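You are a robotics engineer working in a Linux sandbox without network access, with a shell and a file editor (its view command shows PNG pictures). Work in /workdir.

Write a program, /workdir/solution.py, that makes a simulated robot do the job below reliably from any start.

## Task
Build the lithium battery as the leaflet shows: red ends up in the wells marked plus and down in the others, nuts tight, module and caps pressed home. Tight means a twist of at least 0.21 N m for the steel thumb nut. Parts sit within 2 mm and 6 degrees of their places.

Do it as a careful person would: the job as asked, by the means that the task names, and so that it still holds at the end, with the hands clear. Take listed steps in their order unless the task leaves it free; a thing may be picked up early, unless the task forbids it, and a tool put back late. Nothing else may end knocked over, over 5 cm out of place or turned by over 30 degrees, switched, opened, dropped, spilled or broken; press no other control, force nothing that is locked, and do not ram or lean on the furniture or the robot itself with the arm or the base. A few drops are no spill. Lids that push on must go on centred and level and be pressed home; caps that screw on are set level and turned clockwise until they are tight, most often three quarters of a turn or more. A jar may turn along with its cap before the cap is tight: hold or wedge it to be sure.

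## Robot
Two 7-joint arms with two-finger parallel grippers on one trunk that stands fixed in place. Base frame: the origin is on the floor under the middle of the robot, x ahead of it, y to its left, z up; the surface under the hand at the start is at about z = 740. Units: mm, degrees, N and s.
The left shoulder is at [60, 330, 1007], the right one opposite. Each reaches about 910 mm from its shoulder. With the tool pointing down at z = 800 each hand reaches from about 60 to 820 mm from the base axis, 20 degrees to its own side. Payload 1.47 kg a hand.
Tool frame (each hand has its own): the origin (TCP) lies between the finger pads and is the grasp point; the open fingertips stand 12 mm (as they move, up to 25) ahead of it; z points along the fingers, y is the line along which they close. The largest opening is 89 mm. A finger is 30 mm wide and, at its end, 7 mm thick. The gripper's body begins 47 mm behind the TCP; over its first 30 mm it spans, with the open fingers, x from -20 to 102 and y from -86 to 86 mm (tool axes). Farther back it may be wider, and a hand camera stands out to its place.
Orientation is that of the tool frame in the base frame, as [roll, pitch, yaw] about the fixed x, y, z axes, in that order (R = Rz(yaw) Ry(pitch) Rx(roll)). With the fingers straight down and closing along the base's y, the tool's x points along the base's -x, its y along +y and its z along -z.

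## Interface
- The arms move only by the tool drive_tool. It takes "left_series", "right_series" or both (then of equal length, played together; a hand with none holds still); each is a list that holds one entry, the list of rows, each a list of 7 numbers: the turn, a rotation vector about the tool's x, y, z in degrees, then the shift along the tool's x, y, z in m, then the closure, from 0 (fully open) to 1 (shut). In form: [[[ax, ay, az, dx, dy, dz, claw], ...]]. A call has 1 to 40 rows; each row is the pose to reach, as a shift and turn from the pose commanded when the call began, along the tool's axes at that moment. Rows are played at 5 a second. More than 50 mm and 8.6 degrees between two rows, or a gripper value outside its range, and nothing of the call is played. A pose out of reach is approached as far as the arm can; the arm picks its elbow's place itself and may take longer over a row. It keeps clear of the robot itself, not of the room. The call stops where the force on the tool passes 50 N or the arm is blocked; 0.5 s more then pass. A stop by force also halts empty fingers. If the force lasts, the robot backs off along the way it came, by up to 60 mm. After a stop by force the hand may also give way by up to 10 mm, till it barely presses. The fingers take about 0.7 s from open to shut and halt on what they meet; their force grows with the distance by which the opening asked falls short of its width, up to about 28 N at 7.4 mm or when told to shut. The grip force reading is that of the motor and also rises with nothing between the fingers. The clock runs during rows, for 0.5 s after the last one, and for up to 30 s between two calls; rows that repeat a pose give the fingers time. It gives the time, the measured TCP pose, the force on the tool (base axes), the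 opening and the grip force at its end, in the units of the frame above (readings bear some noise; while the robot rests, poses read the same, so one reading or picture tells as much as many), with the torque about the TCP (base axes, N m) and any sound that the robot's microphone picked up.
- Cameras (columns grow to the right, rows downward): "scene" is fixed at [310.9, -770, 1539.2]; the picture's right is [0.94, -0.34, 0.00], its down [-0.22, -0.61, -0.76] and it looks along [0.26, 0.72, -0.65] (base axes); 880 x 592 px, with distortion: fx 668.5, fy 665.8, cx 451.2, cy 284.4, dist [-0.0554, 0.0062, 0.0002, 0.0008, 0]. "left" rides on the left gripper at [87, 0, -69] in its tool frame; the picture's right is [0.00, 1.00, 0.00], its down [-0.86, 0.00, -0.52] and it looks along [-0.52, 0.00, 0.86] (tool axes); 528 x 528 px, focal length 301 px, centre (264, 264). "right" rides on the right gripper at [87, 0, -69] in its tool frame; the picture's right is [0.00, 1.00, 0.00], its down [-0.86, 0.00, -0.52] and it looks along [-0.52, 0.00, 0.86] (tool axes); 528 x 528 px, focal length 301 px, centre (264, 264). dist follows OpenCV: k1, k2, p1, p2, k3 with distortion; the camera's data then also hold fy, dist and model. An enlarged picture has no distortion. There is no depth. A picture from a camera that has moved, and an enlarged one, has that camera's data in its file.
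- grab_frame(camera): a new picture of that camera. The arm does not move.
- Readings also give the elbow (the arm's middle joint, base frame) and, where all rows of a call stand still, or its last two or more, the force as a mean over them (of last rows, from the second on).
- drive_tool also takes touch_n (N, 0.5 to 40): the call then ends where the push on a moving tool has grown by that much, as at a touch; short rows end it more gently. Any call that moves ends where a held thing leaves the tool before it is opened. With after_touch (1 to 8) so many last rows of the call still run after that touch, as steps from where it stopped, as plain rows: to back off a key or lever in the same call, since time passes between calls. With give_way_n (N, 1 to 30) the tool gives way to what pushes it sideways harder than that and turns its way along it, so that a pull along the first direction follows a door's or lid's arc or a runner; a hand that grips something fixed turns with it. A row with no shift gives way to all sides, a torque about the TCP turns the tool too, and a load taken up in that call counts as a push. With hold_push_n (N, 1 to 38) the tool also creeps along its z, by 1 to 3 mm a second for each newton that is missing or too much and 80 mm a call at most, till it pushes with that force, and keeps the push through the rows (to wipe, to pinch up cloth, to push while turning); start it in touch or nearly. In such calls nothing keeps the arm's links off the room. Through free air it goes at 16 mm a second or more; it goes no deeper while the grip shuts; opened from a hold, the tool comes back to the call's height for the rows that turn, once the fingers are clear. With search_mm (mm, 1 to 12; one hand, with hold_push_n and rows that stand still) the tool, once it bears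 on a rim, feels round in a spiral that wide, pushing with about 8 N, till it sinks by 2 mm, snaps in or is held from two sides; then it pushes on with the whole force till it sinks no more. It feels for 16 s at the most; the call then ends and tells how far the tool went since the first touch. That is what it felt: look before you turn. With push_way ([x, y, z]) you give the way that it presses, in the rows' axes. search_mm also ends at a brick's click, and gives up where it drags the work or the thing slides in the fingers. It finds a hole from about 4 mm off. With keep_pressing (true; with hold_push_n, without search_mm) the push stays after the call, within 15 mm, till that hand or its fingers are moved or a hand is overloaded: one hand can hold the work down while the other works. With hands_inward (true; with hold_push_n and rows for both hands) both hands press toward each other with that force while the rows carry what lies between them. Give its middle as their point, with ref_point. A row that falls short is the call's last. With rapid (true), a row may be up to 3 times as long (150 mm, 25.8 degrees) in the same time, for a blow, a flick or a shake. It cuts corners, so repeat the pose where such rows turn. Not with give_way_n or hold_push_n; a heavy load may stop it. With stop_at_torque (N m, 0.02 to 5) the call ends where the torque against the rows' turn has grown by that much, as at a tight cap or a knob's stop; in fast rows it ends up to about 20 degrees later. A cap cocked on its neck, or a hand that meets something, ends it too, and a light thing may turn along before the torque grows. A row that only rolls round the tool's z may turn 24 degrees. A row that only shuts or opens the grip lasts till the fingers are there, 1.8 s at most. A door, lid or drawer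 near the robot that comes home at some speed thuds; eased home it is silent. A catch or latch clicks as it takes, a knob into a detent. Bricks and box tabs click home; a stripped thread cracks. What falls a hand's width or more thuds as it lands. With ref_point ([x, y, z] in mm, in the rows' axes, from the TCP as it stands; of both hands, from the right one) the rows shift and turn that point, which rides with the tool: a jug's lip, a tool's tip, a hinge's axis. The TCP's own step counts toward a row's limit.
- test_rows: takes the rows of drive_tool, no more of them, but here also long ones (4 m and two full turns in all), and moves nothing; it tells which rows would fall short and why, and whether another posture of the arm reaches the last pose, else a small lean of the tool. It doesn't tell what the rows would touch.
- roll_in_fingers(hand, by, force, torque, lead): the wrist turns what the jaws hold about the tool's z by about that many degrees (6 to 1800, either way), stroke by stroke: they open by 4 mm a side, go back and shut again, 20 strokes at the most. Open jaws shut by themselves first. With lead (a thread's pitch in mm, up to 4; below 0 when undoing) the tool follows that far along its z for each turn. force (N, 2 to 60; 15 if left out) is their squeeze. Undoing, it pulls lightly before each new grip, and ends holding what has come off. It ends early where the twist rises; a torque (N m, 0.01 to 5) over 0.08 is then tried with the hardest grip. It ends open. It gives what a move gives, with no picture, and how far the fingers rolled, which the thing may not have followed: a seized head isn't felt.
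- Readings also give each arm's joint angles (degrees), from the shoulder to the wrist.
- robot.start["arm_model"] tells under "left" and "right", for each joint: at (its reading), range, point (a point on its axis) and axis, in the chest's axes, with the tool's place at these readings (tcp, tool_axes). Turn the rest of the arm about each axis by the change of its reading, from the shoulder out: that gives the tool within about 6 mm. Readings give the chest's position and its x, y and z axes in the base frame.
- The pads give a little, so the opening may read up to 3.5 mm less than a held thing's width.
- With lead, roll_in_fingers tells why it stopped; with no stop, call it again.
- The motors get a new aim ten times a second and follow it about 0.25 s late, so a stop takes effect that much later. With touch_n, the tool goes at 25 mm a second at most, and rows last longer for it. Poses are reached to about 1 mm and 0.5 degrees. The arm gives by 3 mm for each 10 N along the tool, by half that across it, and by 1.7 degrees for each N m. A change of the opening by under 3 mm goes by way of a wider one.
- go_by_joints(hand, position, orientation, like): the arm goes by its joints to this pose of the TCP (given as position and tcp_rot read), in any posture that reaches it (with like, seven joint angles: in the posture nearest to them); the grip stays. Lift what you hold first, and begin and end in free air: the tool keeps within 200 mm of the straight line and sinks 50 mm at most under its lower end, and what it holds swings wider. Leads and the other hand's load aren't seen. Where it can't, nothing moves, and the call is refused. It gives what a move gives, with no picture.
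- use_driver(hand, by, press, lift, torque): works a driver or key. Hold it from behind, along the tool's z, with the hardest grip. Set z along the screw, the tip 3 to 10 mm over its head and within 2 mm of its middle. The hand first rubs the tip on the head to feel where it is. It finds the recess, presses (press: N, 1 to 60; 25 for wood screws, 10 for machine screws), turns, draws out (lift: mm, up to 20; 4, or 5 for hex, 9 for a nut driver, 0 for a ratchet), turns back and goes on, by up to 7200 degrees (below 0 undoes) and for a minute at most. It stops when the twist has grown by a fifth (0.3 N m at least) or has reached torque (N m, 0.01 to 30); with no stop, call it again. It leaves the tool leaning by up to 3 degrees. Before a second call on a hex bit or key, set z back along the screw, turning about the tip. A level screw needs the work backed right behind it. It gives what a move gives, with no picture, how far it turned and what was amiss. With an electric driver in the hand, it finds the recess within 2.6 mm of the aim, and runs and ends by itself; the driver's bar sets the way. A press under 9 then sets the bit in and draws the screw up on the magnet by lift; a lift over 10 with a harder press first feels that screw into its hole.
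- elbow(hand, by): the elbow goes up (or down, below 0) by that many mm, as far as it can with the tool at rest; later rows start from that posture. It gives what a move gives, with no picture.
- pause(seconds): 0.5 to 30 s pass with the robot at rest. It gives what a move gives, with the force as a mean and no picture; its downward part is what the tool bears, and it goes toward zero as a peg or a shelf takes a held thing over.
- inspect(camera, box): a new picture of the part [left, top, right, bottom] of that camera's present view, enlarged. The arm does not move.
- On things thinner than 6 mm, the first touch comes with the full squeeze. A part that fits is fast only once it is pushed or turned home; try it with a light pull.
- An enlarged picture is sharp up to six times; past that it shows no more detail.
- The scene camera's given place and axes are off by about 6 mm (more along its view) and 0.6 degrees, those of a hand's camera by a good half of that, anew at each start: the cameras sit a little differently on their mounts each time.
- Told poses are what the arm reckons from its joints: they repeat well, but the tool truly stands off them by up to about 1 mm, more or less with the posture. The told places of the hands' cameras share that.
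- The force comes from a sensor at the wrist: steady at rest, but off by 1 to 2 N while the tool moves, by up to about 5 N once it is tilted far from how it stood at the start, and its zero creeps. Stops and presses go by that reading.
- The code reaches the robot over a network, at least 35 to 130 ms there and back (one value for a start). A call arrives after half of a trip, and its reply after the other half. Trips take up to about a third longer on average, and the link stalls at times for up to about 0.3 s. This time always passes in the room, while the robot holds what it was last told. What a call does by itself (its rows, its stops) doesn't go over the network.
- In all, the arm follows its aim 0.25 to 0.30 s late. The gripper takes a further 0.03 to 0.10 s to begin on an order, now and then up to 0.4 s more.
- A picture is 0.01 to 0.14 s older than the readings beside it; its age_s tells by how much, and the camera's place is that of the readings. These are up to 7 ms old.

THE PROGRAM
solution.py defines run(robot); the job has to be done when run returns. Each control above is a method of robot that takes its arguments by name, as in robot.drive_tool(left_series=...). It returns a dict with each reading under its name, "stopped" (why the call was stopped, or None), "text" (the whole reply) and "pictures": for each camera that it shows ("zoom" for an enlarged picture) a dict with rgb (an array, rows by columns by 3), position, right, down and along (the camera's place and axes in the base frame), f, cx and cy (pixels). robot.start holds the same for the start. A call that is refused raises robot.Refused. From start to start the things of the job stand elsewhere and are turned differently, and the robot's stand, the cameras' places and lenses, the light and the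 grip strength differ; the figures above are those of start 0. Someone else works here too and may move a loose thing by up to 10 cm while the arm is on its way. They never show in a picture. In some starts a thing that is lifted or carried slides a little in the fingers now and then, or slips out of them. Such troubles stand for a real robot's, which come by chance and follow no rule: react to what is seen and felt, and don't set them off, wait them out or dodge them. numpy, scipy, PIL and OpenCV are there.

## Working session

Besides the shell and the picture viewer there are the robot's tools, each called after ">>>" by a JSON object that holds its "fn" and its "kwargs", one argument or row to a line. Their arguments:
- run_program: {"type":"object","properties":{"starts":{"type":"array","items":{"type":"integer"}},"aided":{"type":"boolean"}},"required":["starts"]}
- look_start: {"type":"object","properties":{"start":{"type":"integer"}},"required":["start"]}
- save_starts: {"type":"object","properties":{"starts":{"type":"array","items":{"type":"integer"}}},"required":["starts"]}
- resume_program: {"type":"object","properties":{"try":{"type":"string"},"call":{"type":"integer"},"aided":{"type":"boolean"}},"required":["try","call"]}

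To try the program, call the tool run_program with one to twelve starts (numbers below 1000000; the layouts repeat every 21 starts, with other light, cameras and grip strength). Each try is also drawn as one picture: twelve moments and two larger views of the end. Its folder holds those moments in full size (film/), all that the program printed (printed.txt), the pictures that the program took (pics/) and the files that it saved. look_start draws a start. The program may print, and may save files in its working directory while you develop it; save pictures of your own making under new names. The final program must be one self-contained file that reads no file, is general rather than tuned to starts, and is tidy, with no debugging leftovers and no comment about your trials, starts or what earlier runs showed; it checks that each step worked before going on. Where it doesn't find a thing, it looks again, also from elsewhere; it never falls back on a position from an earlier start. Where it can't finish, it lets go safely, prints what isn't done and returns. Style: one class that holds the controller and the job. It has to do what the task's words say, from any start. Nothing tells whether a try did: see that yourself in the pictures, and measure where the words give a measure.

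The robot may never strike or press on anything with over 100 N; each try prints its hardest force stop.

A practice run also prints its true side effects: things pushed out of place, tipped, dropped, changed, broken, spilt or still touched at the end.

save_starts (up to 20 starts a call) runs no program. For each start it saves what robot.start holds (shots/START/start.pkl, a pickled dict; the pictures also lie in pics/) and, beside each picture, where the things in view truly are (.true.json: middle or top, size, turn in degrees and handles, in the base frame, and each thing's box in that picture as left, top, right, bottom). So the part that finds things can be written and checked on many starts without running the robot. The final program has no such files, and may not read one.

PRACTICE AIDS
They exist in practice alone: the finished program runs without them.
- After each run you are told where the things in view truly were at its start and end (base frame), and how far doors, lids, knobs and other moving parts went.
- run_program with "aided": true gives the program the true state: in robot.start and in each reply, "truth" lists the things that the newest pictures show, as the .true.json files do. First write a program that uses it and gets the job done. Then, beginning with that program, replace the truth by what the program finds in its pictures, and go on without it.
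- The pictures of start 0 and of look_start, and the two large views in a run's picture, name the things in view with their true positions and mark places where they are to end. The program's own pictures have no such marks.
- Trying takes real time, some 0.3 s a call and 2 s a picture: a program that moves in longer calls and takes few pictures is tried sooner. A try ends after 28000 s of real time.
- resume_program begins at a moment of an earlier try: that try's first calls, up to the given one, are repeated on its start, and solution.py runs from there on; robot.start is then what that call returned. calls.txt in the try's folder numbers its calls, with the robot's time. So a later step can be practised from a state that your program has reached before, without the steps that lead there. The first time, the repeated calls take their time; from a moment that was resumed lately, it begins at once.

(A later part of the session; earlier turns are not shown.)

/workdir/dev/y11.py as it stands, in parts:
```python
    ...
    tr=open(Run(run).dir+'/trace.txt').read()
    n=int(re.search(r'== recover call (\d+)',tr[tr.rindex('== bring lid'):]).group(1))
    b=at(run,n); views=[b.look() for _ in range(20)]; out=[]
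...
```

>>> {"fn": "run_program", "kwargs": {
  "starts": [121,119,107,115,125,112,118,105,108,113,120,123],
  "aided": true
}}

```text
start 121: the program ran to its end; ended at 1413 s after 741 calls; force stops 0; side effects: none; picture: runs/029_start121/film.png
truly, at the start (base frame, mm): lithium cell middle [573.0, 242.0, 786.0], turned 34.0 degrees; lithium cell middle [269.0, 356.0, 775.0], turned -7.0 degrees; lithium cell middle [315.0, 162.0, 786.0], turned 25.0 degrees; lithium cell middle [381.0, 286.0, 786.0], turned -166.0 degrees; lithium cell middle [384.0, 363.0, 775.0], turned -127.0 degrees; lithium cell middle [381.0, 162.0, 786.0], turned 51.0 degrees; lithium cell middle [504.0, 371.0, 775.0], turned 6.0 degrees; lithium cell middle [447.0, 224.0, 786.0], turned 44.0 degrees; lithium cell middle [447.0, 162.0, 786.0], turned -51.0 degrees; lithium cell middle [597.0, 154.0, 775.0], turned 152.0 degrees; lithium cell middle [513.0, 224.0, 786.0], turned -3.0 degrees; lithium cell middle [253.0, 170.0, 786.0], turned 5.0 degrees; cell divider middle [420.0, -239.0, 784.0], turned 0.0 degrees; contact lid middle [325.0, -39.0, 765.0], turned -90.0 degrees; steel thumb nut middle [228.0, -153.0, 751.0], turned 117.0 degrees; steel thumb nut middle [291.0, -417.0, 751.0], turned 51.0 degrees
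truly, at the end (base frame, mm): lithium cell middle [519.0, -19.0, 795.0], turned -59.0 degrees; lithium cell middle [453.0, -139.0, 795.0], turned -89.0 degrees; lithium cell middle [453.0, -99.0, 795.0], turned -91.0 degrees; lithium cell middle [453.0, -19.0, 795.0], turned 80.0 degrees; lithium cell middle [453.0, 21.0, 795.0], turned 78.0 degrees; lithium cell middle [518.0, -58.0, 795.0], turned -11.0 degrees; lithium cell middle [518.0, -99.0, 795.0], turned -105.0 degrees; lithium cell middle [453.0, 61.0, 795.0], turned 56.0 degrees; lithium cell middle [519.0, 21.0, 795.0], turned -97.0 degrees; lithium cell middle [518.0, 62.0, 795.0], turned -171.0 degrees; lithium cell middle [518.0, -140.0, 795.0], turned -78.0 degrees; lithium cell middle [453.0, -59.0, 795.0], turned -110.0 degrees; cell divider middle [485.0, -39.0, 793.0], turned 90.0 degrees; contact lid middle [355.0, -37.0, 764.0], turned -89.0 degrees; steel thumb nut middle [228.0, -153.0, 751.0], turned 117.0 degrees; steel thumb nut middle [291.0, -417.0, 751.0], turned 51.0 degrees
GAVE UP lid 13

start 119: the program ran to its end; ended at 1850 s after 1060 calls; force stops 0; side effects: none; picture: runs/029_start119/film.png
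truly, at the start (base frame, mm): lithium cell middle [279.0, 346.0, 775.0], turned 71.0 degrees; lithium cell middle [254.0, 272.0, 786.0], turned -94.0 degrees; lithium cell middle [315.0, 162.0, 786.0], turned 25.0 degrees; lithium cell middle [381.0, 286.0, 786.0], turned -166.0 degrees; lithium cell middle [608.0, 211.0, 775.0], turned -161.0 degrees; lithium cell middle [381.0, 162.0, 786.0], turned 51.0 degrees; lithium cell middle [485.0, 353.0, 775.0], turned 20.0 degrees; lithium cell middle [447.0, 224.0, 786.0], turned 44.0 degrees; lithium cell middle [447.0, 162.0, 786.0], turned -51.0 degrees; lithium cell middle [551.0, 284.0, 786.0], turned -21.0 degrees; lithium cell middle [513.0, 224.0, 786.0], turned -3.0 degrees; lithium cell middle [608.0, -17.0, 775.0], turned 142.0 degrees; cell divider middle [420.0, -239.0, 784.0], turned 0.0 degrees; contact lid middle [325.0, -39.0, 765.0], turned -90.0 degrees; steel thumb nut middle [591.0, -78.0, 753.0], turned -71.0 degrees; steel thumb nut middle [394.0, -417.0, 754.0], turned -179.0 degrees
truly, at the end (base frame, mm): lithium cell middle [452.0, -140.0, 795.0], turned -11.0 degrees; lithium cell middle [452.0, -60.0, 795.0], turned 142.0 degrees; lithium cell middle [452.0, -99.0, 795.0], turned -87.0 degrees; lithium cell middle [451.0, -20.0, 795.0], turned 82.0 degrees; lithium cell middle [518.0, -19.0, 795.0], turned 100.0 degrees; lithium cell middle [518.0, -59.0, 795.0], turned -13.0 degrees; lithium cell middle [451.0, 21.0, 795.0], turned -110.0 degrees; lithium cell middle [451.0, 61.0, 795.0], turned 70.0 degrees; lithium cell middle [518.0, -139.0, 795.0], turned -85.0 degrees; lithium cell middle [518.0, -99.0, 795.0], turned -103.0 degrees; lithium cell middle [517.0, 21.0, 795.0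], turned -97.0 degrees; lithium cell middle [517.0, 61.0, 795.0], turned 131.0 degrees; contact lid middle [485.0, -39.0, 836.0], turned -90.0 degrees; steel thumb nut middle [484.0, 98.0, 851.0], turned 150.0 degrees; steel thumb nut middle [394.0, -417.0, 754.0], turned -179.0 degrees; balancer module middle [485.0, -39.0, 852.0], turned -90.0 degrees
time up

start 107: the program ran to its end; ended at 1864 s after 869 calls; force stops 0; side effects: none; picture: runs/029_start107/film.png
truly, at the start (base frame, mm): lithium cell middle [395.0, 319.0, 775.0], turned 33.0 degrees; lithium cell middle [273.0, 157.0, 775.0], turned 135.0 degrees; lithium cell middle [365.0, 112.0, 786.0], turned 25.0 degrees; lithium cell middle [431.0, 236.0, 786.0], turned -166.0 degrees; lithium cell middle [515.0, 303.0, 775.0], turned 116.0 degrees; lithium cell middle [431.0, 112.0, 786.0], turned 51.0 degrees; lithium cell middle [299.0, 245.0, 786.0], turned -116.0 degrees; lithium cell middle [497.0, 174.0, 786.0], turned 44.0 degrees; lithium cell middle [497.0, 112.0, 786.0], turned -51.0 degrees; lithium cell middle [334.0, 303.0, 775.0], turned -33.0 degrees; lithium cell middle [563.0, 174.0, 786.0], turned -3.0 degrees; lithium cell middle [648.0, 122.0, 775.0], turned -90.0 degrees; cell divider middle [470.0, -289.0, 784.0], turned 0.0 degrees; contact lid middle [375.0, -89.0, 765.0], turned -90.0 degrees; steel thumb nut middle [417.0, -461.0, 752.0], turned 163.0 degrees; steel thumb nut middle [612.0, -467.0, 751.0], turned 137.0 degrees
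truly, at the end (base frame, mm): lithium cell middle [569.0, -149.0, 795.0], turned -110.0 degrees; lithium cell middle [503.0, -188.0, 795.0], turned -170.0 degrees; lithium cell middle [503.0, 12.0, 795.0], turned 14.0 degrees; lithium cell middle [503.0, -69.0, 795.0], turned 100.0 degrees; lithium cell middle [568.0, -68.0, 795.0], turned 30.0 degrees; lithium cell middle [568.0, -28.0, 795.0], turned 103.0 degrees; lithium cell middle [503.0, -29.0, 795.0], turned 128.0 degrees; lithium cell middle [568.0, -188.0, 795.0], turned 85.0 degrees; lithium cell middle [568.0, -109.0, 795.0], turned -93.0 degrees; lithium cell middle [503.0, -109.0, 795.0], turned -142.0 degrees; lithium cell middle [502.0, -148.0, 795.0], turned 91.0 degrees; lithium cell middle [568.0, 12.0, 795.0], turned -79.0 degrees; cell divider middle [535.0, -88.0, 793.0], turned -90.0 degrees; contact lid middle [563.0, 315.0, 761.0], turned -10.0 degrees; steel thumb nut middle [417.0, -461.0, 752.0], turned 162.0 degrees; steel thumb nut middle [612.0, -467.0, 751.0], turned 137.0 degrees
time up

start 115: the program ran to its end; ended at 1542 s after 990 calls; force stops 0; side effects: none; picture: runs/029_start115/film.png
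truly, at the start (base frame, mm): lithium cell middle [661.0, 315.0, 775.0], turned 67.0 degrees; lithium cell middle [447.0, 310.0, 775.0], turned -159.0 degrees; lithium cell middle [415.0, 112.0, 786.0], turned 25.0 degrees; lithium cell middle [481.0, 236.0, 786.0], turned -166.0 degrees; lithium cell middle [708.0, 8.0, 775.0], turned 5.0 degrees; lithium cell middle [481.0, 112.0, 786.0], turned 51.0 degrees; lithium cell middle [672.0, 233.0, 786.0], turned -122.0 degrees; lithium cell middle [547.0, 174.0, 786.0], turned 44.0 degrees; lithium cell middle [547.0, 112.0, 786.0], turned -51.0 degrees; lithium cell middle [699.0, 111.0, 775.0], turned -178.0 degrees; lithium cell middle [613.0, 174.0, 786.0], turned -3.0 degrees; lithium cell middle [319.0, 70.0, 775.0], turned 141.0 degrees; cell divider middle [520.0, -289.0, 784.0], turned 0.0 degrees; contact lid middle [425.0, -89.0, 765.0], turned -90.0 degrees; steel thumb nut middle [371.0, -290.0, 762.0], turned 13.0 degrees; steel thumb nut middle [415.0, -442.0, 762.0], turned -65.0 degrees
truly, at the end (base frame, mm): lithium cell middle [552.0, -109.0, 795.0], turned -54.0 degrees; lithium cell middle [552.0, -189.0, 795.0], turned 89.0 degrees; lithium cell middle [553.0, 12.0, 795.0], turned 17.0 degrees; lithium cell middle [552.0, -149.0, 795.0], turned 82.0 degrees; lithium cell middle [619.0, 12.0, 795.0], turned 39.0 degrees; lithium cell middle [619.0, -28.0, 795.0], turned 100.0 degrees; lithium cell middle [618.0, -149.0, 795.0], turned 114.0 degrees; lithium cell middle [552.0, -68.0, 795.0], turned 36.0 degrees; lithium cell middle [618.0, -188.0, 795.0], turned -30.0 degrees; lithium cell middle [619.0, -69.0, 795.0], turned 142.0 degrees; lithium cell middle [618.0, -109.0, 795.0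], turned -105.0 degrees; lithium cell middle [553.0, -28.0, 795.0], turned 103.0 degrees; contact lid middle [586.0, -88.0, 836.0], turned -90.0 degrees; steel thumb nut middle [585.0, 48.0, 851.0], turned 52.0 degrees; balancer module middle [586.0, -88.0, 851.0], turned -90.0 degrees; red terminal cap middle [537.0, -340.0, 761.0], turned -26.0 degrees

start 125: the program ran to its end; ended at 1315 s after 685 calls; force stops 0; side effects: none; picture: runs/029_start125/film.png
truly, at the start (base frame, mm): lithium cell middle [536.0, 476.0, 775.0], turned -101.0 degrees; lithium cell middle [438.0, 352.0, 786.0], turned 21.0 degrees; lithium cell middle [465.0, 262.0, 786.0], turned 25.0 degrees; lithium cell middle [531.0, 386.0, 786.0], turned -166.0 degrees; lithium cell middle [474.0, 453.0, 775.0], turned -126.0 degrees; lithium cell middle [531.0, 262.0, 786.0], turned 51.0 degrees; lithium cell middle [707.0, 259.0, 786.0], turned -109.0 degrees; lithium cell middle [597.0, 324.0, 786.0], turned 44.0 degrees; lithium cell middle [597.0, 262.0, 786.0], turned -51.0 degrees; lithium cell middle [722.0, 463.0, 775.0], turned -76.0 degrees; lithium cell middle [663.0, 324.0, 786.0], turned -3.0 degrees; lithium cell middle [416.0, 445.0, 775.0], turned 49.0 degrees; cell divider middle [570.0, -139.0, 784.0], turned 0.0 degrees; contact lid middle [475.0, 61.0, 765.0], turned -90.0 degrees; steel thumb nut middle [421.0, -140.0, 762.0], turned 9.0 degrees; steel thumb nut middle [611.0, -181.0, 762.0], turned -68.0 degrees
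truly, at the end (base frame, mm): lithium cell middle [668.0, 0.0, 795.0], turned 139.0 degrees; lithium cell middle [603.0, 121.0, 795.0], turned 78.0 degrees; lithium cell middle [602.0, 1.0, 795.0], turned -92.0 degrees; lithium cell middle [603.0, 81.0, 795.0], turned -126.0 degrees; lithium cell middle [603.0, 41.0, 795.0], turned -100.0 degrees; lithium cell middle [669.0, 41.0, 795.0], turned -28.0 degrees; lithium cell middle [669.0, 161.0, 795.0], turned -128.0 degrees; lithium cell middle [603.0, 161.0, 795.0], turned 40.0 degrees; lithium cell middle [669.0, -39.0, 795.0], turned -89.0 degrees; lithium cell middle [669.0, 81.0, 795.0], turned 175.0 degrees; lithium cell middle [668.0, 120.0, 795.0], turned -105.0 degrees; lithium cell middle [603.0, -39.0, 795.0], turned -82.0 degrees; cell divider middle [677.0, -117.0, 764.0], turned -5.0 degrees; contact lid middle [552.0, 64.0, 802.0], turned -93.0 degrees; steel thumb nut middle [421.0, -140.0, 762.0], turned 9.0 degrees; steel thumb nut middle [611.0, -181.0, 762.0], turned -68.0 degrees
GAVE UP lid 13

start 112: the program ran to its end; ended at 1329 s after 738 calls; force stops 0; side effects: none; picture: runs/029_start112/film.png
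truly, at the start (base frame, mm): lithium cell middle [481.0, 291.0, 775.0], turned -61.0 degrees; lithium cell middle [457.0, 214.0, 786.0], turned -55.0 degrees; lithium cell middle [515.0, 112.0, 786.0], turned 25.0 degrees; lithium cell middle [581.0, 236.0, 786.0], turned -166.0 degrees; lithium cell middle [697.0, 327.0, 775.0], turned -24.0 degrees; lithium cell middle [581.0, 112.0, 786.0], turned 51.0 degrees; lithium cell middle [623.0, 334.0, 775.0], turned -108.0 degrees; lithium cell middle [647.0, 174.0, 786.0], turned 44.0 degrees; lithium cell middle [647.0, 112.0, 786.0], turned -51.0 degrees; lithium cell middle [802.0, 165.0, 775.0], turned 22.0 degrees; lithium cell middle [713.0, 174.0, 786.0], turned -3.0 degrees; lithium cell middle [775.0, 239.0, 786.0], turned 5.0 degrees; cell divider middle [620.0, -289.0, 784.0], turned 0.0 degrees; contact lid middle [525.0, -89.0, 765.0], turned -90.0 degrees; steel thumb nut middle [773.0, -291.0, 762.0], turned -162.0 degrees; steel thumb nut middle [672.0, -478.0, 751.0], turned 2.0 degrees
truly, at the end (base frame, mm): lithium cell middle [719.0, -69.0, 795.0], turned -57.0 degrees; lithium cell middle [719.0, 11.0, 795.0], turned -167.0 degrees; lithium cell middle [719.0, -109.0, 795.0], turned 74.0 degrees; lithium cell middle [652.0, -149.0, 795.0], turned -177.0 degrees; lithium cell middle [718.0, -149.0, 795.0], turned 26.0 degrees; lithium cell middle [719.0, -29.0, 795.0], turned 76.0 degrees; lithium cell middle [653.0, -29.0, 795.0], turned -135.0 degrees; lithium cell middle [653.0, 11.0, 795.0], turned 67.0 degrees; lithium cell middle [719.0, -189.0, 795.0], turned -32.0 degrees; lithium cell middle [652.0, -189.0, 795.0], turned -7.0 degrees; lithium cell middle [652.0, -70.0, 795.0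], turned -56.0 degrees; lithium cell middle [652.0, -109.0, 795.0], turned -96.0 degrees; cell divider middle [685.0, -89.0, 793.0], turned 90.0 degrees; contact lid middle [608.0, -90.0, 802.0], turned -90.0 degrees; steel thumb nut middle [773.0, -291.0, 762.0], turned -162.0 degrees; steel thumb nut middle [672.0, -478.0, 751.0], turned 2.0 degrees
GAVE UP lid 13

start 118: the program ran to its end; ended at 1264 s after 662 calls; force stops 0; side effects: none; picture: runs/029_start118/film.png
truly, at the start (base frame, mm): lithium cell middle [473.0, 331.0, 786.0], turned 4.0 degrees; lithium cell middle [634.0, 427.0, 775.0], turned -78.0 degrees; lithium cell middle [515.0, 212.0, 786.0], turned 25.0 degrees; lithium cell middle [581.0, 336.0, 786.0], turned -166.0 degrees; lithium cell middle [571.0, 414.0, 775.0], turned 63.0 degrees; lithium cell middle [581.0, 212.0, 786.0], turned 51.0 degrees; lithium cell middle [797.0, 205.0, 775.0], turned -105.0 degrees; lithium cell middle [647.0, 274.0, 786.0], turned 44.0 degrees; lithium cell middle [647.0, 212.0, 786.0], turned -51.0 degrees; lithium cell middle [776.0, 406.0, 775.0], turned -99.0 degrees; lithium cell middle [713.0, 274.0, 786.0], turned -3.0 degrees; lithium cell middle [796.0, 23.0, 775.0], turned 125.0 degrees; cell divider middle [620.0, -189.0, 784.0], turned 0.0 degrees; contact lid middle [525.0, 11.0, 765.0], turned -90.0 degrees; steel thumb nut middle [449.0, -316.0, 762.0], turned 14.0 degrees; steel thumb nut middle [628.0, -266.0, 762.0], turned 79.0 degrees
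truly, at the end (base frame, mm): lithium cell middle [719.0, -48.0, 795.0], turned 8.0 degrees; lithium cell middle [653.0, 71.0, 795.0], turned -38.0 degrees; lithium cell middle [718.0, -88.0, 795.0], turned 58.0 degrees; lithium cell middle [653.0, -49.0, 795.0], turned 171.0 degrees; lithium cell middle [652.0, -9.0, 795.0], turned -85.0 degrees; lithium cell middle [652.0, 31.0, 795.0], turned 122.0 degrees; lithium cell middle [718.0, 111.0, 795.0], turned -132.0 degrees; lithium cell middle [653.0, 111.0, 795.0], turned 55.0 degrees; lithium cell middle [718.0, -9.0, 795.0], turned -74.0 degrees; lithium cell middle [652.0, -89.0, 795.0], turned 145.0 degrees; lithium cell middle [718.0, 71.0, 795.0], turned -45.0 degrees; lithium cell middle [718.0, 31.0, 795.0], turned 77.0 degrees; cell divider middle [685.0, 12.0, 793.0], turned 90.0 degrees; contact lid middle [552.0, 13.0, 764.0], turned -90.0 degrees; steel thumb nut middle [449.0, -316.0, 762.0], turned 14.0 degrees; steel thumb nut middle [628.0, -266.0, 762.0], turned 79.0 degrees
GAVE UP lid 13

start 105: the program ran to its end; ended at 1834 s after 1090 calls; force stops 0; side effects: none; picture: runs/029_start105/film.png
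truly, at the start (base frame, mm): lithium cell middle [317.0, 301.0, 775.0], turned 61.0 degrees; lithium cell middle [598.0, 340.0, 775.0], turned -16.0 degrees; lithium cell middle [415.0, 162.0, 786.0], turned 25.0 degrees; lithium cell middle [481.0, 286.0, 786.0], turned -166.0 degrees; lithium cell middle [669.0, 363.0, 775.0], turned -80.0 degrees; lithium cell middle [481.0, 162.0, 786.0], turned 51.0 degrees; lithium cell middle [539.0, 372.0, 756.0], turned 179.0 degrees; lithium cell middle [547.0, 224.0, 786.0], turned 44.0 degrees; lithium cell middle [547.0, 162.0, 786.0], turned -51.0 degrees; lithium cell middle [741.0, 246.0, 756.0], turned -91.0 degrees; lithium cell middle [613.0, 224.0, 786.0], turned -3.0 degrees; lithium cell middle [747.0, 200.0, 756.0], turned -90.0 degrees; cell divider middle [520.0, -239.0, 784.0], turned 0.0 degrees; contact lid middle [439.0, -56.0, 765.0], turned 96.0 degrees; steel thumb nut middle [734.0, -381.0, 751.0], turned -111.0 degrees; steel thumb nut middle [701.0, -282.0, 751.0], turned 64.0 degrees
truly, at the end (base frame, mm): lithium cell middle [619.0, -19.0, 795.0], turned -19.0 degrees; lithium cell middle [618.0, -99.0, 795.0], turned -1.0 degrees; lithium cell middle [619.0, -139.0, 795.0], turned -86.0 degrees; lithium cell middle [553.0, 61.0, 795.0], turned -147.0 degrees; lithium cell middle [618.0, 60.0, 795.0], turned -155.0 degrees; lithium cell middle [619.0, -59.0, 795.0], turned 91.0 degrees; lithium cell middle [552.0, -20.0, 795.0], turned 12.0 degrees; lithium cell middle [618.0, 20.0, 795.0], turned 10.0 degrees; lithium cell middle [552.0, 20.0, 795.0], turned -14.0 degrees; lithium cell middle [553.0, -59.0, 795.0], turned -31.0 degrees; lithium cell middle [978.0, 310.0, 756.0],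 turned -179.0 degrees; lithium cell middle [553.0, -99.0, 795.0], turned -160.0 degrees; cell divider middle [520.0, -239.0, 784.0], turned 0.0 degrees; contact lid middle [439.0, -56.0, 765.0], turned 96.0 degrees; steel thumb nut middle [734.0, -381.0, 751.0], turned -111.0 degrees; steel thumb nut middle [701.0, -282.0, 751.0], turned 64.0 degrees
GAVE UP cell 11

start 108: the program ran to its end; ended at 1859 s after 1073 calls; force stops 0; side effects: none; picture: runs/029_start108/film.png
truly, at the start (base frame, mm): lithium cell middle [560.0, 383.0, 756.0], turned -180.0 degrees; lithium cell middle [575.0, 250.0, 786.0], turned -136.0 degrees; lithium cell middle [315.0, 162.0, 786.0], turned 25.0 degrees; lithium cell middle [381.0, 286.0, 786.0], turned -166.0 degrees; lithium cell middle [253.0, 228.0, 786.0], turned 144.0 degrees; lithium cell middle [381.0, 162.0, 786.0], turned 51.0 degrees; lithium cell middle [610.0, 91.0, 775.0], turned -15.0 degrees; lithium cell middle [447.0, 224.0, 786.0], turned 44.0 degrees; lithium cell middle [447.0, 162.0, 786.0], turned -51.0 degrees; lithium cell middle [405.0, 360.0, 775.0], turned -85.0 degrees; lithium cell middle [513.0, 224.0, 786.0], turned -3.0 degrees; lithium cell middle [332.0, 355.0, 775.0], turned 22.0 degrees; cell divider middle [420.0, -239.0, 784.0], turned 0.0 degrees; contact lid middle [325.0, -39.0, 765.0], turned -90.0 degrees; steel thumb nut middle [370.0, -451.0, 751.0], turned 17.0 degrees; steel thumb nut middle [612.0, -102.0, 751.0], turned 75.0 degrees
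truly, at the end (base frame, mm): lithium cell middle [452.0, 61.0, 795.0], turned -2.0 degrees; lithium cell middle [518.0, -20.0, 795.0], turned 61.0 degrees; lithium cell middle [382.0, 130.0, 770.0], turned 84.0 degrees; lithium cell middle [521.0, 193.0, 770.0], turned -67.0 degrees; lithium cell middle [253.0, 228.0, 786.0], turned 145.0 degrees; lithium cell middle [518.0, -138.0, 795.0], turned 102.0 degrees; lithium cell middle [519.0, 61.0, 795.0], turned -34.0 degrees; lithium cell middle [517.0, 22.0, 795.0], turned 78.0 degrees; lithium cell middle [519.0, -59.0, 795.0], turned -126.0 degrees; lithium cell middle [452.0, 21.0, 795.0], turned 165.0 degrees; lithium cell middle [860.0, 164.0, 756.0], turned -1.0 degrees; lithium cell middle [518.0, -99.0, 795.0], turned -113.0 degrees; cell divider middle [420.0, -239.0, 784.0], turned 0.0 degrees; contact lid middle [325.0, -39.0, 765.0], turned -90.0 degrees; steel thumb nut middle [370.0, -451.0, 751.0], turned 17.0 degrees; steel thumb nut middle [612.0, -102.0, 751.0], turned 75.0 degrees
time up

start 113: the program ran to its end; ended at 1851 s after 1098 calls; force stops 0; side effects: none; picture: runs/029_start113/film.png
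truly, at the start (base frame, mm): lithium cell middle [574.0, 269.0, 786.0], turned -26.0 degrees; lithium cell middle [274.0, 285.0, 786.0], turned -151.0 degrees; lithium cell middle [315.0, 162.0, 786.0], turned 25.0 degrees; lithium cell middle [381.0, 286.0, 786.0], turned -166.0 degrees; lithium cell middle [243.0, 141.0, 786.0], turned 1.0 degrees; lithium cell middle [381.0, 162.0, 786.0], turned 51.0 degrees; lithium cell middle [649.0, 132.0, 756.0], turned 91.0 degrees; lithium cell middle [447.0, 224.0, 786.0], turned 44.0 degrees; lithium cell middle [447.0, 162.0, 786.0], turned -51.0 degrees; lithium cell middle [596.0, 197.0, 775.0], turned -6.0 degrees; lithium cell middle [513.0, 224.0, 786.0], turned -3.0 degrees; lithium cell middle [302.0, 348.0, 775.0], turned -133.0 degrees; cell divider middle [420.0, -239.0, 784.0], turned 0.0 degrees; contact lid middle [325.0, -39.0, 765.0], turned -90.0 degrees; steel thumb nut middle [405.0, -457.0, 751.0], turned 81.0 degrees; steel thumb nut middle [263.0, -262.0, 762.0], turned -167.0 degrees
truly, at the end (base frame, mm): lithium cell middle [518.0, -20.0, 795.0], turned -100.0 degrees; lithium cell middle [452.0, 21.0, 795.0], turned 93.0 degrees; lithium cell middle [452.0, -139.0, 795.0], turned 94.0 degrees; lithium cell middle [452.0, 61.0, 795.0], turned -110.0 degrees; lithium cell middle [453.0, -59.0, 795.0], turned -14.0 degrees; lithium cell middle [518.0, -139.0, 795.0], turned 91.0 degrees; lithium cell middle [452.0, -99.0, 795.0], turned -6.0 degrees; lithium cell middle [518.0, -60.0, 795.0], turned 3.0 degrees; lithium cell middle [452.0, -20.0, 795.0], turned -34.0 degrees; lithium cell middle [518.0, 60.0, 795.0], turned -10.0 degrees; lithium cell middle [518.0, 20.0, 795.0],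 turned -78.0 degrees; lithium cell middle [519.0, -99.0, 795.0], turned 123.0 degrees; cell divider middle [554.0, -233.0, 771.0], turned 36.0 degrees; contact lid middle [297.0, -50.0, 765.0], turned -86.0 degrees; steel thumb nut middle [405.0, -457.0, 751.0], turned 81.0 degrees; steel thumb nut middle [263.0, -262.0, 762.0], turned -167.0 degrees
time up

start 120: the program ran to its end; ended at 1851 s after 1153 calls; force stops 0; side effects: none; picture: runs/029_start120/film.png
truly, at the start (base frame, mm): lithium cell middle [739.0, 392.0, 775.0], turned 133.0 degrees; lithium cell middle [842.0, 210.0, 756.0], turned 89.0 degrees; lithium cell middle [515.0, 212.0, 786.0], turned 25.0 degrees; lithium cell middle [581.0, 336.0, 786.0], turned -166.0 degrees; lithium cell middle [760.0, 276.0, 786.0], turned -95.0 degrees; lithium cell middle [581.0, 212.0, 786.0], turned 51.0 degrees; lithium cell middle [605.0, 418.0, 775.0], turned -153.0 degrees; lithium cell middle [647.0, 274.0, 786.0], turned 44.0 degrees; lithium cell middle [647.0, 212.0, 786.0], turned -51.0 degrees; lithium cell middle [536.0, 443.0, 756.0], turned -1.0 degrees; lithium cell middle [713.0, 274.0, 786.0], turned -3.0 degrees; lithium cell middle [447.0, 301.0, 786.0], turned 77.0 degrees; cell divider middle [620.0, -189.0, 784.0], turned 0.0 degrees; contact lid middle [525.0, 11.0, 765.0], turned -90.0 degrees; steel thumb nut middle [508.0, -392.0, 751.0], turned -125.0 degrees; steel thumb nut middle [646.0, -253.0, 762.0], turned -154.0 degrees
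truly, at the end (base frame, mm): lithium cell middle [718.0, 111.0, 795.0], turned 138.0 degrees; lithium cell middle [652.0, -89.0, 795.0], turned -11.0 degrees; lithium cell middle [653.0, -9.0, 795.0], turned -5.0 degrees; lithium cell middle [652.0, 72.0, 795.0], turned 137.0 degrees; lithium cell middle [719.0, 31.0, 795.0], turned -136.0 degrees; lithium cell middle [718.0, -88.0, 795.0], turned 72.0 degrees; lithium cell middle [653.0, -49.0, 795.0], turned 49.0 degrees; lithium cell middle [718.0, -9.0, 795.0], turned 22.0 degrees; lithium cell middle [653.0, 111.0, 795.0], turned -117.0 degrees; lithium cell middle [652.0, 31.0, 795.0], turned -153.0 degrees; lithium cell middle [719.0, 71.0, 795.0], turned -67.0 degrees; lithium cell middle [718.0, -49.0, 795.0], turned 80.0 degrees; cell divider middle [685.0, 11.0, 793.0], turned 90.0 degrees; contact lid middle [524.0, 10.0, 765.0], turned -90.0 degrees; steel thumb nut middle [508.0, -392.0, 751.0], turned -125.0 degrees; steel thumb nut middle [646.0, -253.0, 762.0], turned -154.0 degrees
time up

start 123: the program ran to its end; ended at 1866 s after 1077 calls; force stops 0; side effects: cells is still touched; picture: runs/029_start123/film.png
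truly, at the start (base frame, mm): lithium cell middle [316.0, 285.0, 775.0], turned -1.0 degrees; lithium cell middle [699.0, 98.0, 775.0], turned -78.0 degrees; lithium cell middle [415.0, 212.0, 786.0], turned 25.0 degrees; lithium cell middle [481.0, 336.0, 786.0], turned -166.0 degrees; lithium cell middle [699.0, 157.0, 775.0], turned 24.0 degrees; lithium cell middle [481.0, 212.0, 786.0], turned 51.0 degrees; lithium cell middle [445.0, 400.0, 775.0], turned 46.0 degrees; lithium cell middle [547.0, 274.0, 786.0], turned 44.0 degrees; lithium cell middle [547.0, 212.0, 786.0], turned -51.0 degrees; lithium cell middle [737.0, 301.0, 756.0], turned 91.0 degrees; lithium cell middle [613.0, 274.0, 786.0], turned -3.0 degrees; lithium cell middle [475.0, 149.0, 786.0], turned -59.0 degrees; cell divider middle [520.0, -189.0, 784.0], turned 0.0 degrees; contact lid middle [357.0, 11.0, 765.0], turned -91.0 degrees; steel thumb nut middle [516.0, -365.0, 754.0], turned -179.0 degrees; steel thumb nut middle [708.0, -190.0, 751.0], turned 25.0 degrees
truly, at the end (base frame, mm): lithium cell middle [553.0, 71.0, 795.0], turned 67.0 degrees; lithium cell middle [618.0, 31.0, 795.0], turned 176.0 degrees; lithium cell middle [552.0, 111.0, 795.0], turned 20.0 degrees; lithium cell middle [444.0, 664.0, 756.0], turned 87.0 degrees; lithium cell middle [618.0, 111.0, 795.0], turned 47.0 degrees; lithium cell middle [618.0, -89.0, 795.0], turned 19.0 degrees; lithium cell middle [552.0, -9.0, 795.0], turned -3.0 degrees; lithium cell middle [552.0, 31.0, 795.0], turned 53.0 degrees; lithium cell middle [618.0, -9.0, 795.0], turned -135.0 degrees; lithium cell middle [552.0, -49.0, 795.0], turned -33.0 degrees; lithium cell middle [619.0, 71.0, 795.0], turned -97.0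 degrees; lithium cell middle [618.0, -49.0, 795.0], turned -97.0 degrees; cell divider middle [520.0, -189.0, 784.0], turned 0.0 degrees; contact lid middle [357.0, 11.0, 765.0], turned -91.0 degrees; steel thumb nut middle [516.0, -365.0, 754.0], turned -179.0 degrees; steel thumb nut middle [708.0, -190.0, 751.0], turned 25.0 degrees
time up
```

```bash
cd /workdir; for s in 121 119 107 115 125 112 118 113 120; do echo "--- $s"; sed -n '/^== bring divider/,$p' runs/029_start$s/trace.txt | grep -E "^(DROP|TAKE|PLAN lid|!|SHOVE|EXAMINED (div|lid)|GAVE|== (bring|stuck))" | sed -e 's/ done.*//' -e 's/ *grip\[.*//' | cut -c1-130 | uniq | head -30 | tr '\n' '|' | tr -s ' '; echo; done
```

```text
--- 121
== bring divider call 360 t591|TAKE left 2 [-0. -0. 37.] lean 0.0 ()|!! RECOVER the divider slipped out of the fingers|EXAMINED divider [ 420.7 -238.2 784.3] t0 q0.94|TAKE left 2 [-0. -0. 37.] lean 0.0 ()|== bring lid call 449 t727|PLAN lid left final=True cost0.8 [325. -38. 751.]->[485. -38. 822.] lean 0/0 w60|DROP lid 10 15 [-49. 2. 105.]|!! RECOVER the lid was dropped|!! RECOVER no lid is in sight|== stuck call 741 t1413|GAVE UP lid 13|
--- 119
== bring divider call 379 t655|TAKE left 2 [-0. -0. 37.] lean 0.0 ()|DROP divider 24 28 [-15. -12. 122.]|!! RECOVER the divider was dropped|EXAMINED divider [481.2 -51.7 832.3] t91 q0.89|TAKE left 66 [-22. -90. -0.] lean 1.0 (9,)|TAKE right 2 [-0. -0. 37.] lean 0.0 ()|== bring lid call 481 t802|PLAN lid right final=True cost0.6 [326. -38. 751.]->[486. -38. 822.] lean 0/0 w60|DROP lid 2 15 [-136. 2. 11.]|!! RECOVER the lid was dropped|EXAMINED lid [324.4 -41.1 751. ] t0 q0.95|PLAN lid left final=True cost3.0 [324. -41. 751.]->[484. -40. 822.] lean 8/7 w60|== bring nut call 569 t927|DROP nut 41 64 [176. -34. 36.]|!! RECOVER the nut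 was dropped|== bring module call 706 t1194|DROP module 9 46 [ -73. -274. 34.]|!! RECOVER the module was dropped|== bring red cap call 832 t1396|DROP red cap 12 37 [ 15. -259. 33.]|!! RECOVER the red cap was dropped|SHOVE red cap [ 506. -266. 762.] True|!! RECOVER the red cap had to be shoved clear|
--- 107
== bring divider call 612 t1370|TAKE right 2 [-0. -0. 37.] lean 0.0 ()|DROP divider 5 30 [ -12. -186. 65.]|!! RECOVER the divider was dropped|EXAMINED divider [ 505.4 -315.1 765.9] t108 q0.96|TAKE right 66 [-22. 90. -0.] lean 18.0 (9,)|TAKE left 2 [-0. -0. 37.] lean 0.0 ()|== bring lid call 712 t1503|PLAN lid left final=True cost0.7 [373. -89. 751.]->[533. -88. 822.] lean 0/0 w60|DROP lid 8 16 [-80. 1. 89.]|!! RECOVER the lid was dropped|EXAMINED lid [459.4 -87.6 792.2] t51 q0.84|PLAN lid left final=False cost12.5 [459. -88. 792.]->[582. 362. 740.] lean 43/8 w60|PLAN lid left final=True cost3.4 [582. 362. 740.]->[534. -88. 822.] lean 0/0 w24|!! RECOVER the lid slipped out of the fingers|
--- 115
== bring divider call 327 t525|TAKE right 2 [-0. -0. 37.] lean 0.0 ()|DROP divider 2 30 [ -43. -199. 65.]|!! RECOVER the divider was dropped|EXAMINED divider [ 521.8 -286.5 796.3] t7 q0.98|TAKE right 2 [-0. -0. 37.] lean 7.0 ()|== bring lid call 413 t645|PLAN lid right final=True cost0.2 [424. -89. 751.]->[584. -88. 822.] lean 0/0 w60|DROP lid 14 16 [-0. -0. 97.]|!! RECOVER the lid was dropped|EXAMINED lid [558.2 -86.9 833.6] t11 q0.91|PLAN lid right final=True cost0.3 [558. -87. 834.]->[583. -88. 822.] lean 11/0 w60|== bring nut call 506 t782|DROP nut 31 62 [-144. -17. 22.]|!! RECOVER the nut was dropped|== bring module call 610 t961|DROP module 3 18 [ 94. -305. 27.]|!! RECOVER the module was dropped|== bring black cap call 723 t1136|DROP black cap 18 46 [-133. -159. 43.]|!!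 RECOVER the black cap was dropped|!! RECOVER the black cap does not go into its place|
--- 125
== bring divider call 333 t558|TAKE left 2 [ 0. 3. 42.] lean 8.0 ()|DROP divider 2 28 [ -76. -184. 69.]|!! RECOVER the divider was dropped|EXAMINED divider [ 573.3 -109.8 768.9] t95 q0.95|== bring lid call 387 t634|PLAN lid right final=True cost0.5 [476. 62. 751.]->[636. 61. 822.] lean 0/0 w60|DROP lid 9 17 [-75. 2. 89.]|!! RECOVER the lid was dropped|!! RECOVER no lid is in sight|== stuck call 685 t1315|GAVE UP lid 13|
--- 112
== bring divider call 361 t574|TAKE right 2 [-0. -0. 37.] lean 0.0 ()|DROP divider 7 22 [ -71. -138. 123.]|!! RECOVER the divider was dropped|EXAMINED divider [ 613.5 -218.5 811.2] t70 q0.90|TAKE right 2 [-0. -3. 42.] lean 67.0 ()|== bring lid call 448 t697|PLAN lid right final=True cost0.1 [525. -89. 751.]->[685. -90. 822.] lean 0/0 w60|DROP lid 9 16 [-69. 2. 105.]|!! RECOVER the lid was dropped|!! RECOVER no lid is in sight|== stuck call 738 t1329|GAVE UP lid 13|
--- 118
== bring divider call 336 t540|TAKE right 2 [ 0. 29. 48.] lean 8.0 ()|== bring lid call 362 t574|PLAN lid right final=True cost0.8 [525. 11. 751.]->[685. 11. 822.] lean 8/7 w60|DROP lid 12 16 [-22. 1. 98.]|!! RECOVER the lid was dropped|!! RECOVER no lid is in sight|== stuck call 662 t1264|GAVE UP lid 13|
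--- 113
== bring divider call 968 t1595|TAKE right 2 [-0. -0. 37.] lean 0.0 ()|DROP divider 12 30 [ 65. -151. 65.]|!! RECOVER the divider was dropped|EXAMINED divider [ 554.6 -233. 771.4] t92 q0.87|TAKE right 66 [-22. 70. -0.] lean 3.0 (9,)|
--- 120
== bring divider call 1055 t1713|TAKE right 2 [ 0. 29. 48.] lean 7.0 ()|DROP divider 11 30 [ 53. -154. 63.]|!! RECOVER the divider was dropped|EXAMINED divider [ 724.4 -127.8 787.7] t34 q0.91|TAKE right 2 [-0. 80. 37.] lean 34.0 ()|== bring lid call 1142 t1839|PLAN lid right final=True cost0.8 [528. 12. 751.]->[686. 11. 822.] lean 7/7 w60|DROP lid 2 16 [-138. 2. 11.]|!! RECOVER the lid was dropped|
```

```bash
cd /workdir; for s in 105 108 113 120 123; do echo "--- $s"; sed '/^== bring divider/,$d' runs/029_start$s/trace.txt | grep -E "^(DROP|!|SHOVE|GAVE|== (stuck|recover)|survey [0-9]+ \{')" | grep -v "was dropped" | sed -e 's/ done.*//' -e 's/== recover call/@/' -e 's/ MB.*//' -e 's/!! RECOVER the//' | cut -c1-110 | uniq | head -50 | tr '\n' '|' | tr -s ' '; echo; done
```

```text
--- 105
DROP cell 8 27 [ 83. 302. 49.]|@ 109 t199|! attempt: the left hand was stopped: stopped in row 3 (left hand): the held thing left the tool; the commande|DROP cell 6 27 [ 67. 204. 50.]|@ 192 t316|DROP cell 11 40 [ 26. 248. 51.]|@ 276 t436|DROP cell 20 26 [-13. -30. 73.]|@ 374 t613|DROP cell 26 38 [-73. -8. 74.]|@ 489 t807|DROP cell 15 37 [-98. 51. 59.]|@ 575 t932|DROP cell 16 25 [ 41. 329. 52.]|@ 685 t1100|! attempt: the cell is not where it was|survey 9 {'cell': -1}|survey 10 {'cell': -1}|!! RECOVER no cell is in sight|@ 977 t1644|survey 11 {'cell': -1}|survey 12 {'cell': -1}|! attempt: the cell is not where it was|== stuck call 1090 t1834|GAVE UP cell 11|
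--- 108
DROP cell 3 27 [ 41. 231. 50.]|@ 117 t215|survey 2 {'cell': -1}|! attempt: the cell is not where it was|survey 4 {'cell': -1}|DROP cell 22 31 [107. 34. 46.]|@ 302 t530|! attempt: the cell is not where it was|survey 6 {'cell': -1}|survey 7 {'cell': -1}|DROP cell 12 64 [-43. 459. 34.]|@ 504 t856|! attempt: the cell is not where it was|survey 9 {'cell': -1}|! attempt: the cell is not where it was|DROP cell 12 51 [ 16. 239. 49.]|@ 703 t1196|survey 11 {'cell': -1}|survey 12 {'cell': -1}|! attempt: the cell is not where it was|DROP cell 4 18 [-131. 191. 51.]|@ 886 t1501|survey 14 {'cell': -1}|! attempt: the cell is not where it was|survey 16 {'cell': -1}|
--- 113
DROP cell 2 31 [ 96. 285. 48.]|@ 148 t263|! attempt: the left hand was stopped: stopped in row 3 (left hand): the held thing left the tool; the commande|DROP cell 5 61 [-126. 410. 34.]|@ 261 t435|DROP cell 24 36 [-77. -60. 73.]|@ 348 t572|DROP cell 10 22 [-51. 216. 50.]|@ 457 t800|DROP cell 8 28 [-108. 155. 50.]|@ 586 t984|DROP cell 28 33 [-67. -30. 73.]|@ 671 t1098|DROP cell 6 34 [139. 107. 26.]|@ 771 t1262|DROP cell 15 78 [ -2. 240. 33.]|@ 885 t1466|
--- 120
DROP cell 19 32 [ 25. 216. 115.]|@ 138 t251|DROP cell 11 21 [-45. 79. 73.]|@ 234 t404|DROP cell 9 29 [-102. 112. 58.]|@ 351 t575|DROP cell 5 28 [-117. 267. 51.]|@ 491 t802|DROP cell 11 25 [-109. 103. 60.]|@ 579 t920|DROP cell 34 50 [-130. 95. 63.]|@ 689 t1104|DROP cell 6 36 [-128. 187. 41.]|@ 787 t1257|DROP cell 9 35 [ 68. 247. 33.]|@ 936 t1500|
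--- 123
DROP cell 2 16 [108. 71. 46.]|@ 137 t249|DROP cell 34 37 [ 43. -27. 72.]|@ 219 t374|DROP cell 5 36 [-103. 145. 50.]|@ 323 t534|DROP cell 8 22 [-68. 237. 51.]|@ 413 t675|DROP cell 13 27 [ 13. 347. 47.]|@ 520 t839|survey 6 {'cell': -1}|survey 7 {'cell': -1}|! attempt: the cell is not where it was|DROP cell 6 41 [-115. 321. 51.]|@ 734 t1231|survey 9 {'cell': -1}|survey 10 {'cell': -1}|survey 11 {'cell': -1}|DROP cell 9 22 [151. 382. 19.]|@ 923 t1583|! attempt: the cell is not where it was|survey 14 {'cell': -1}|
```

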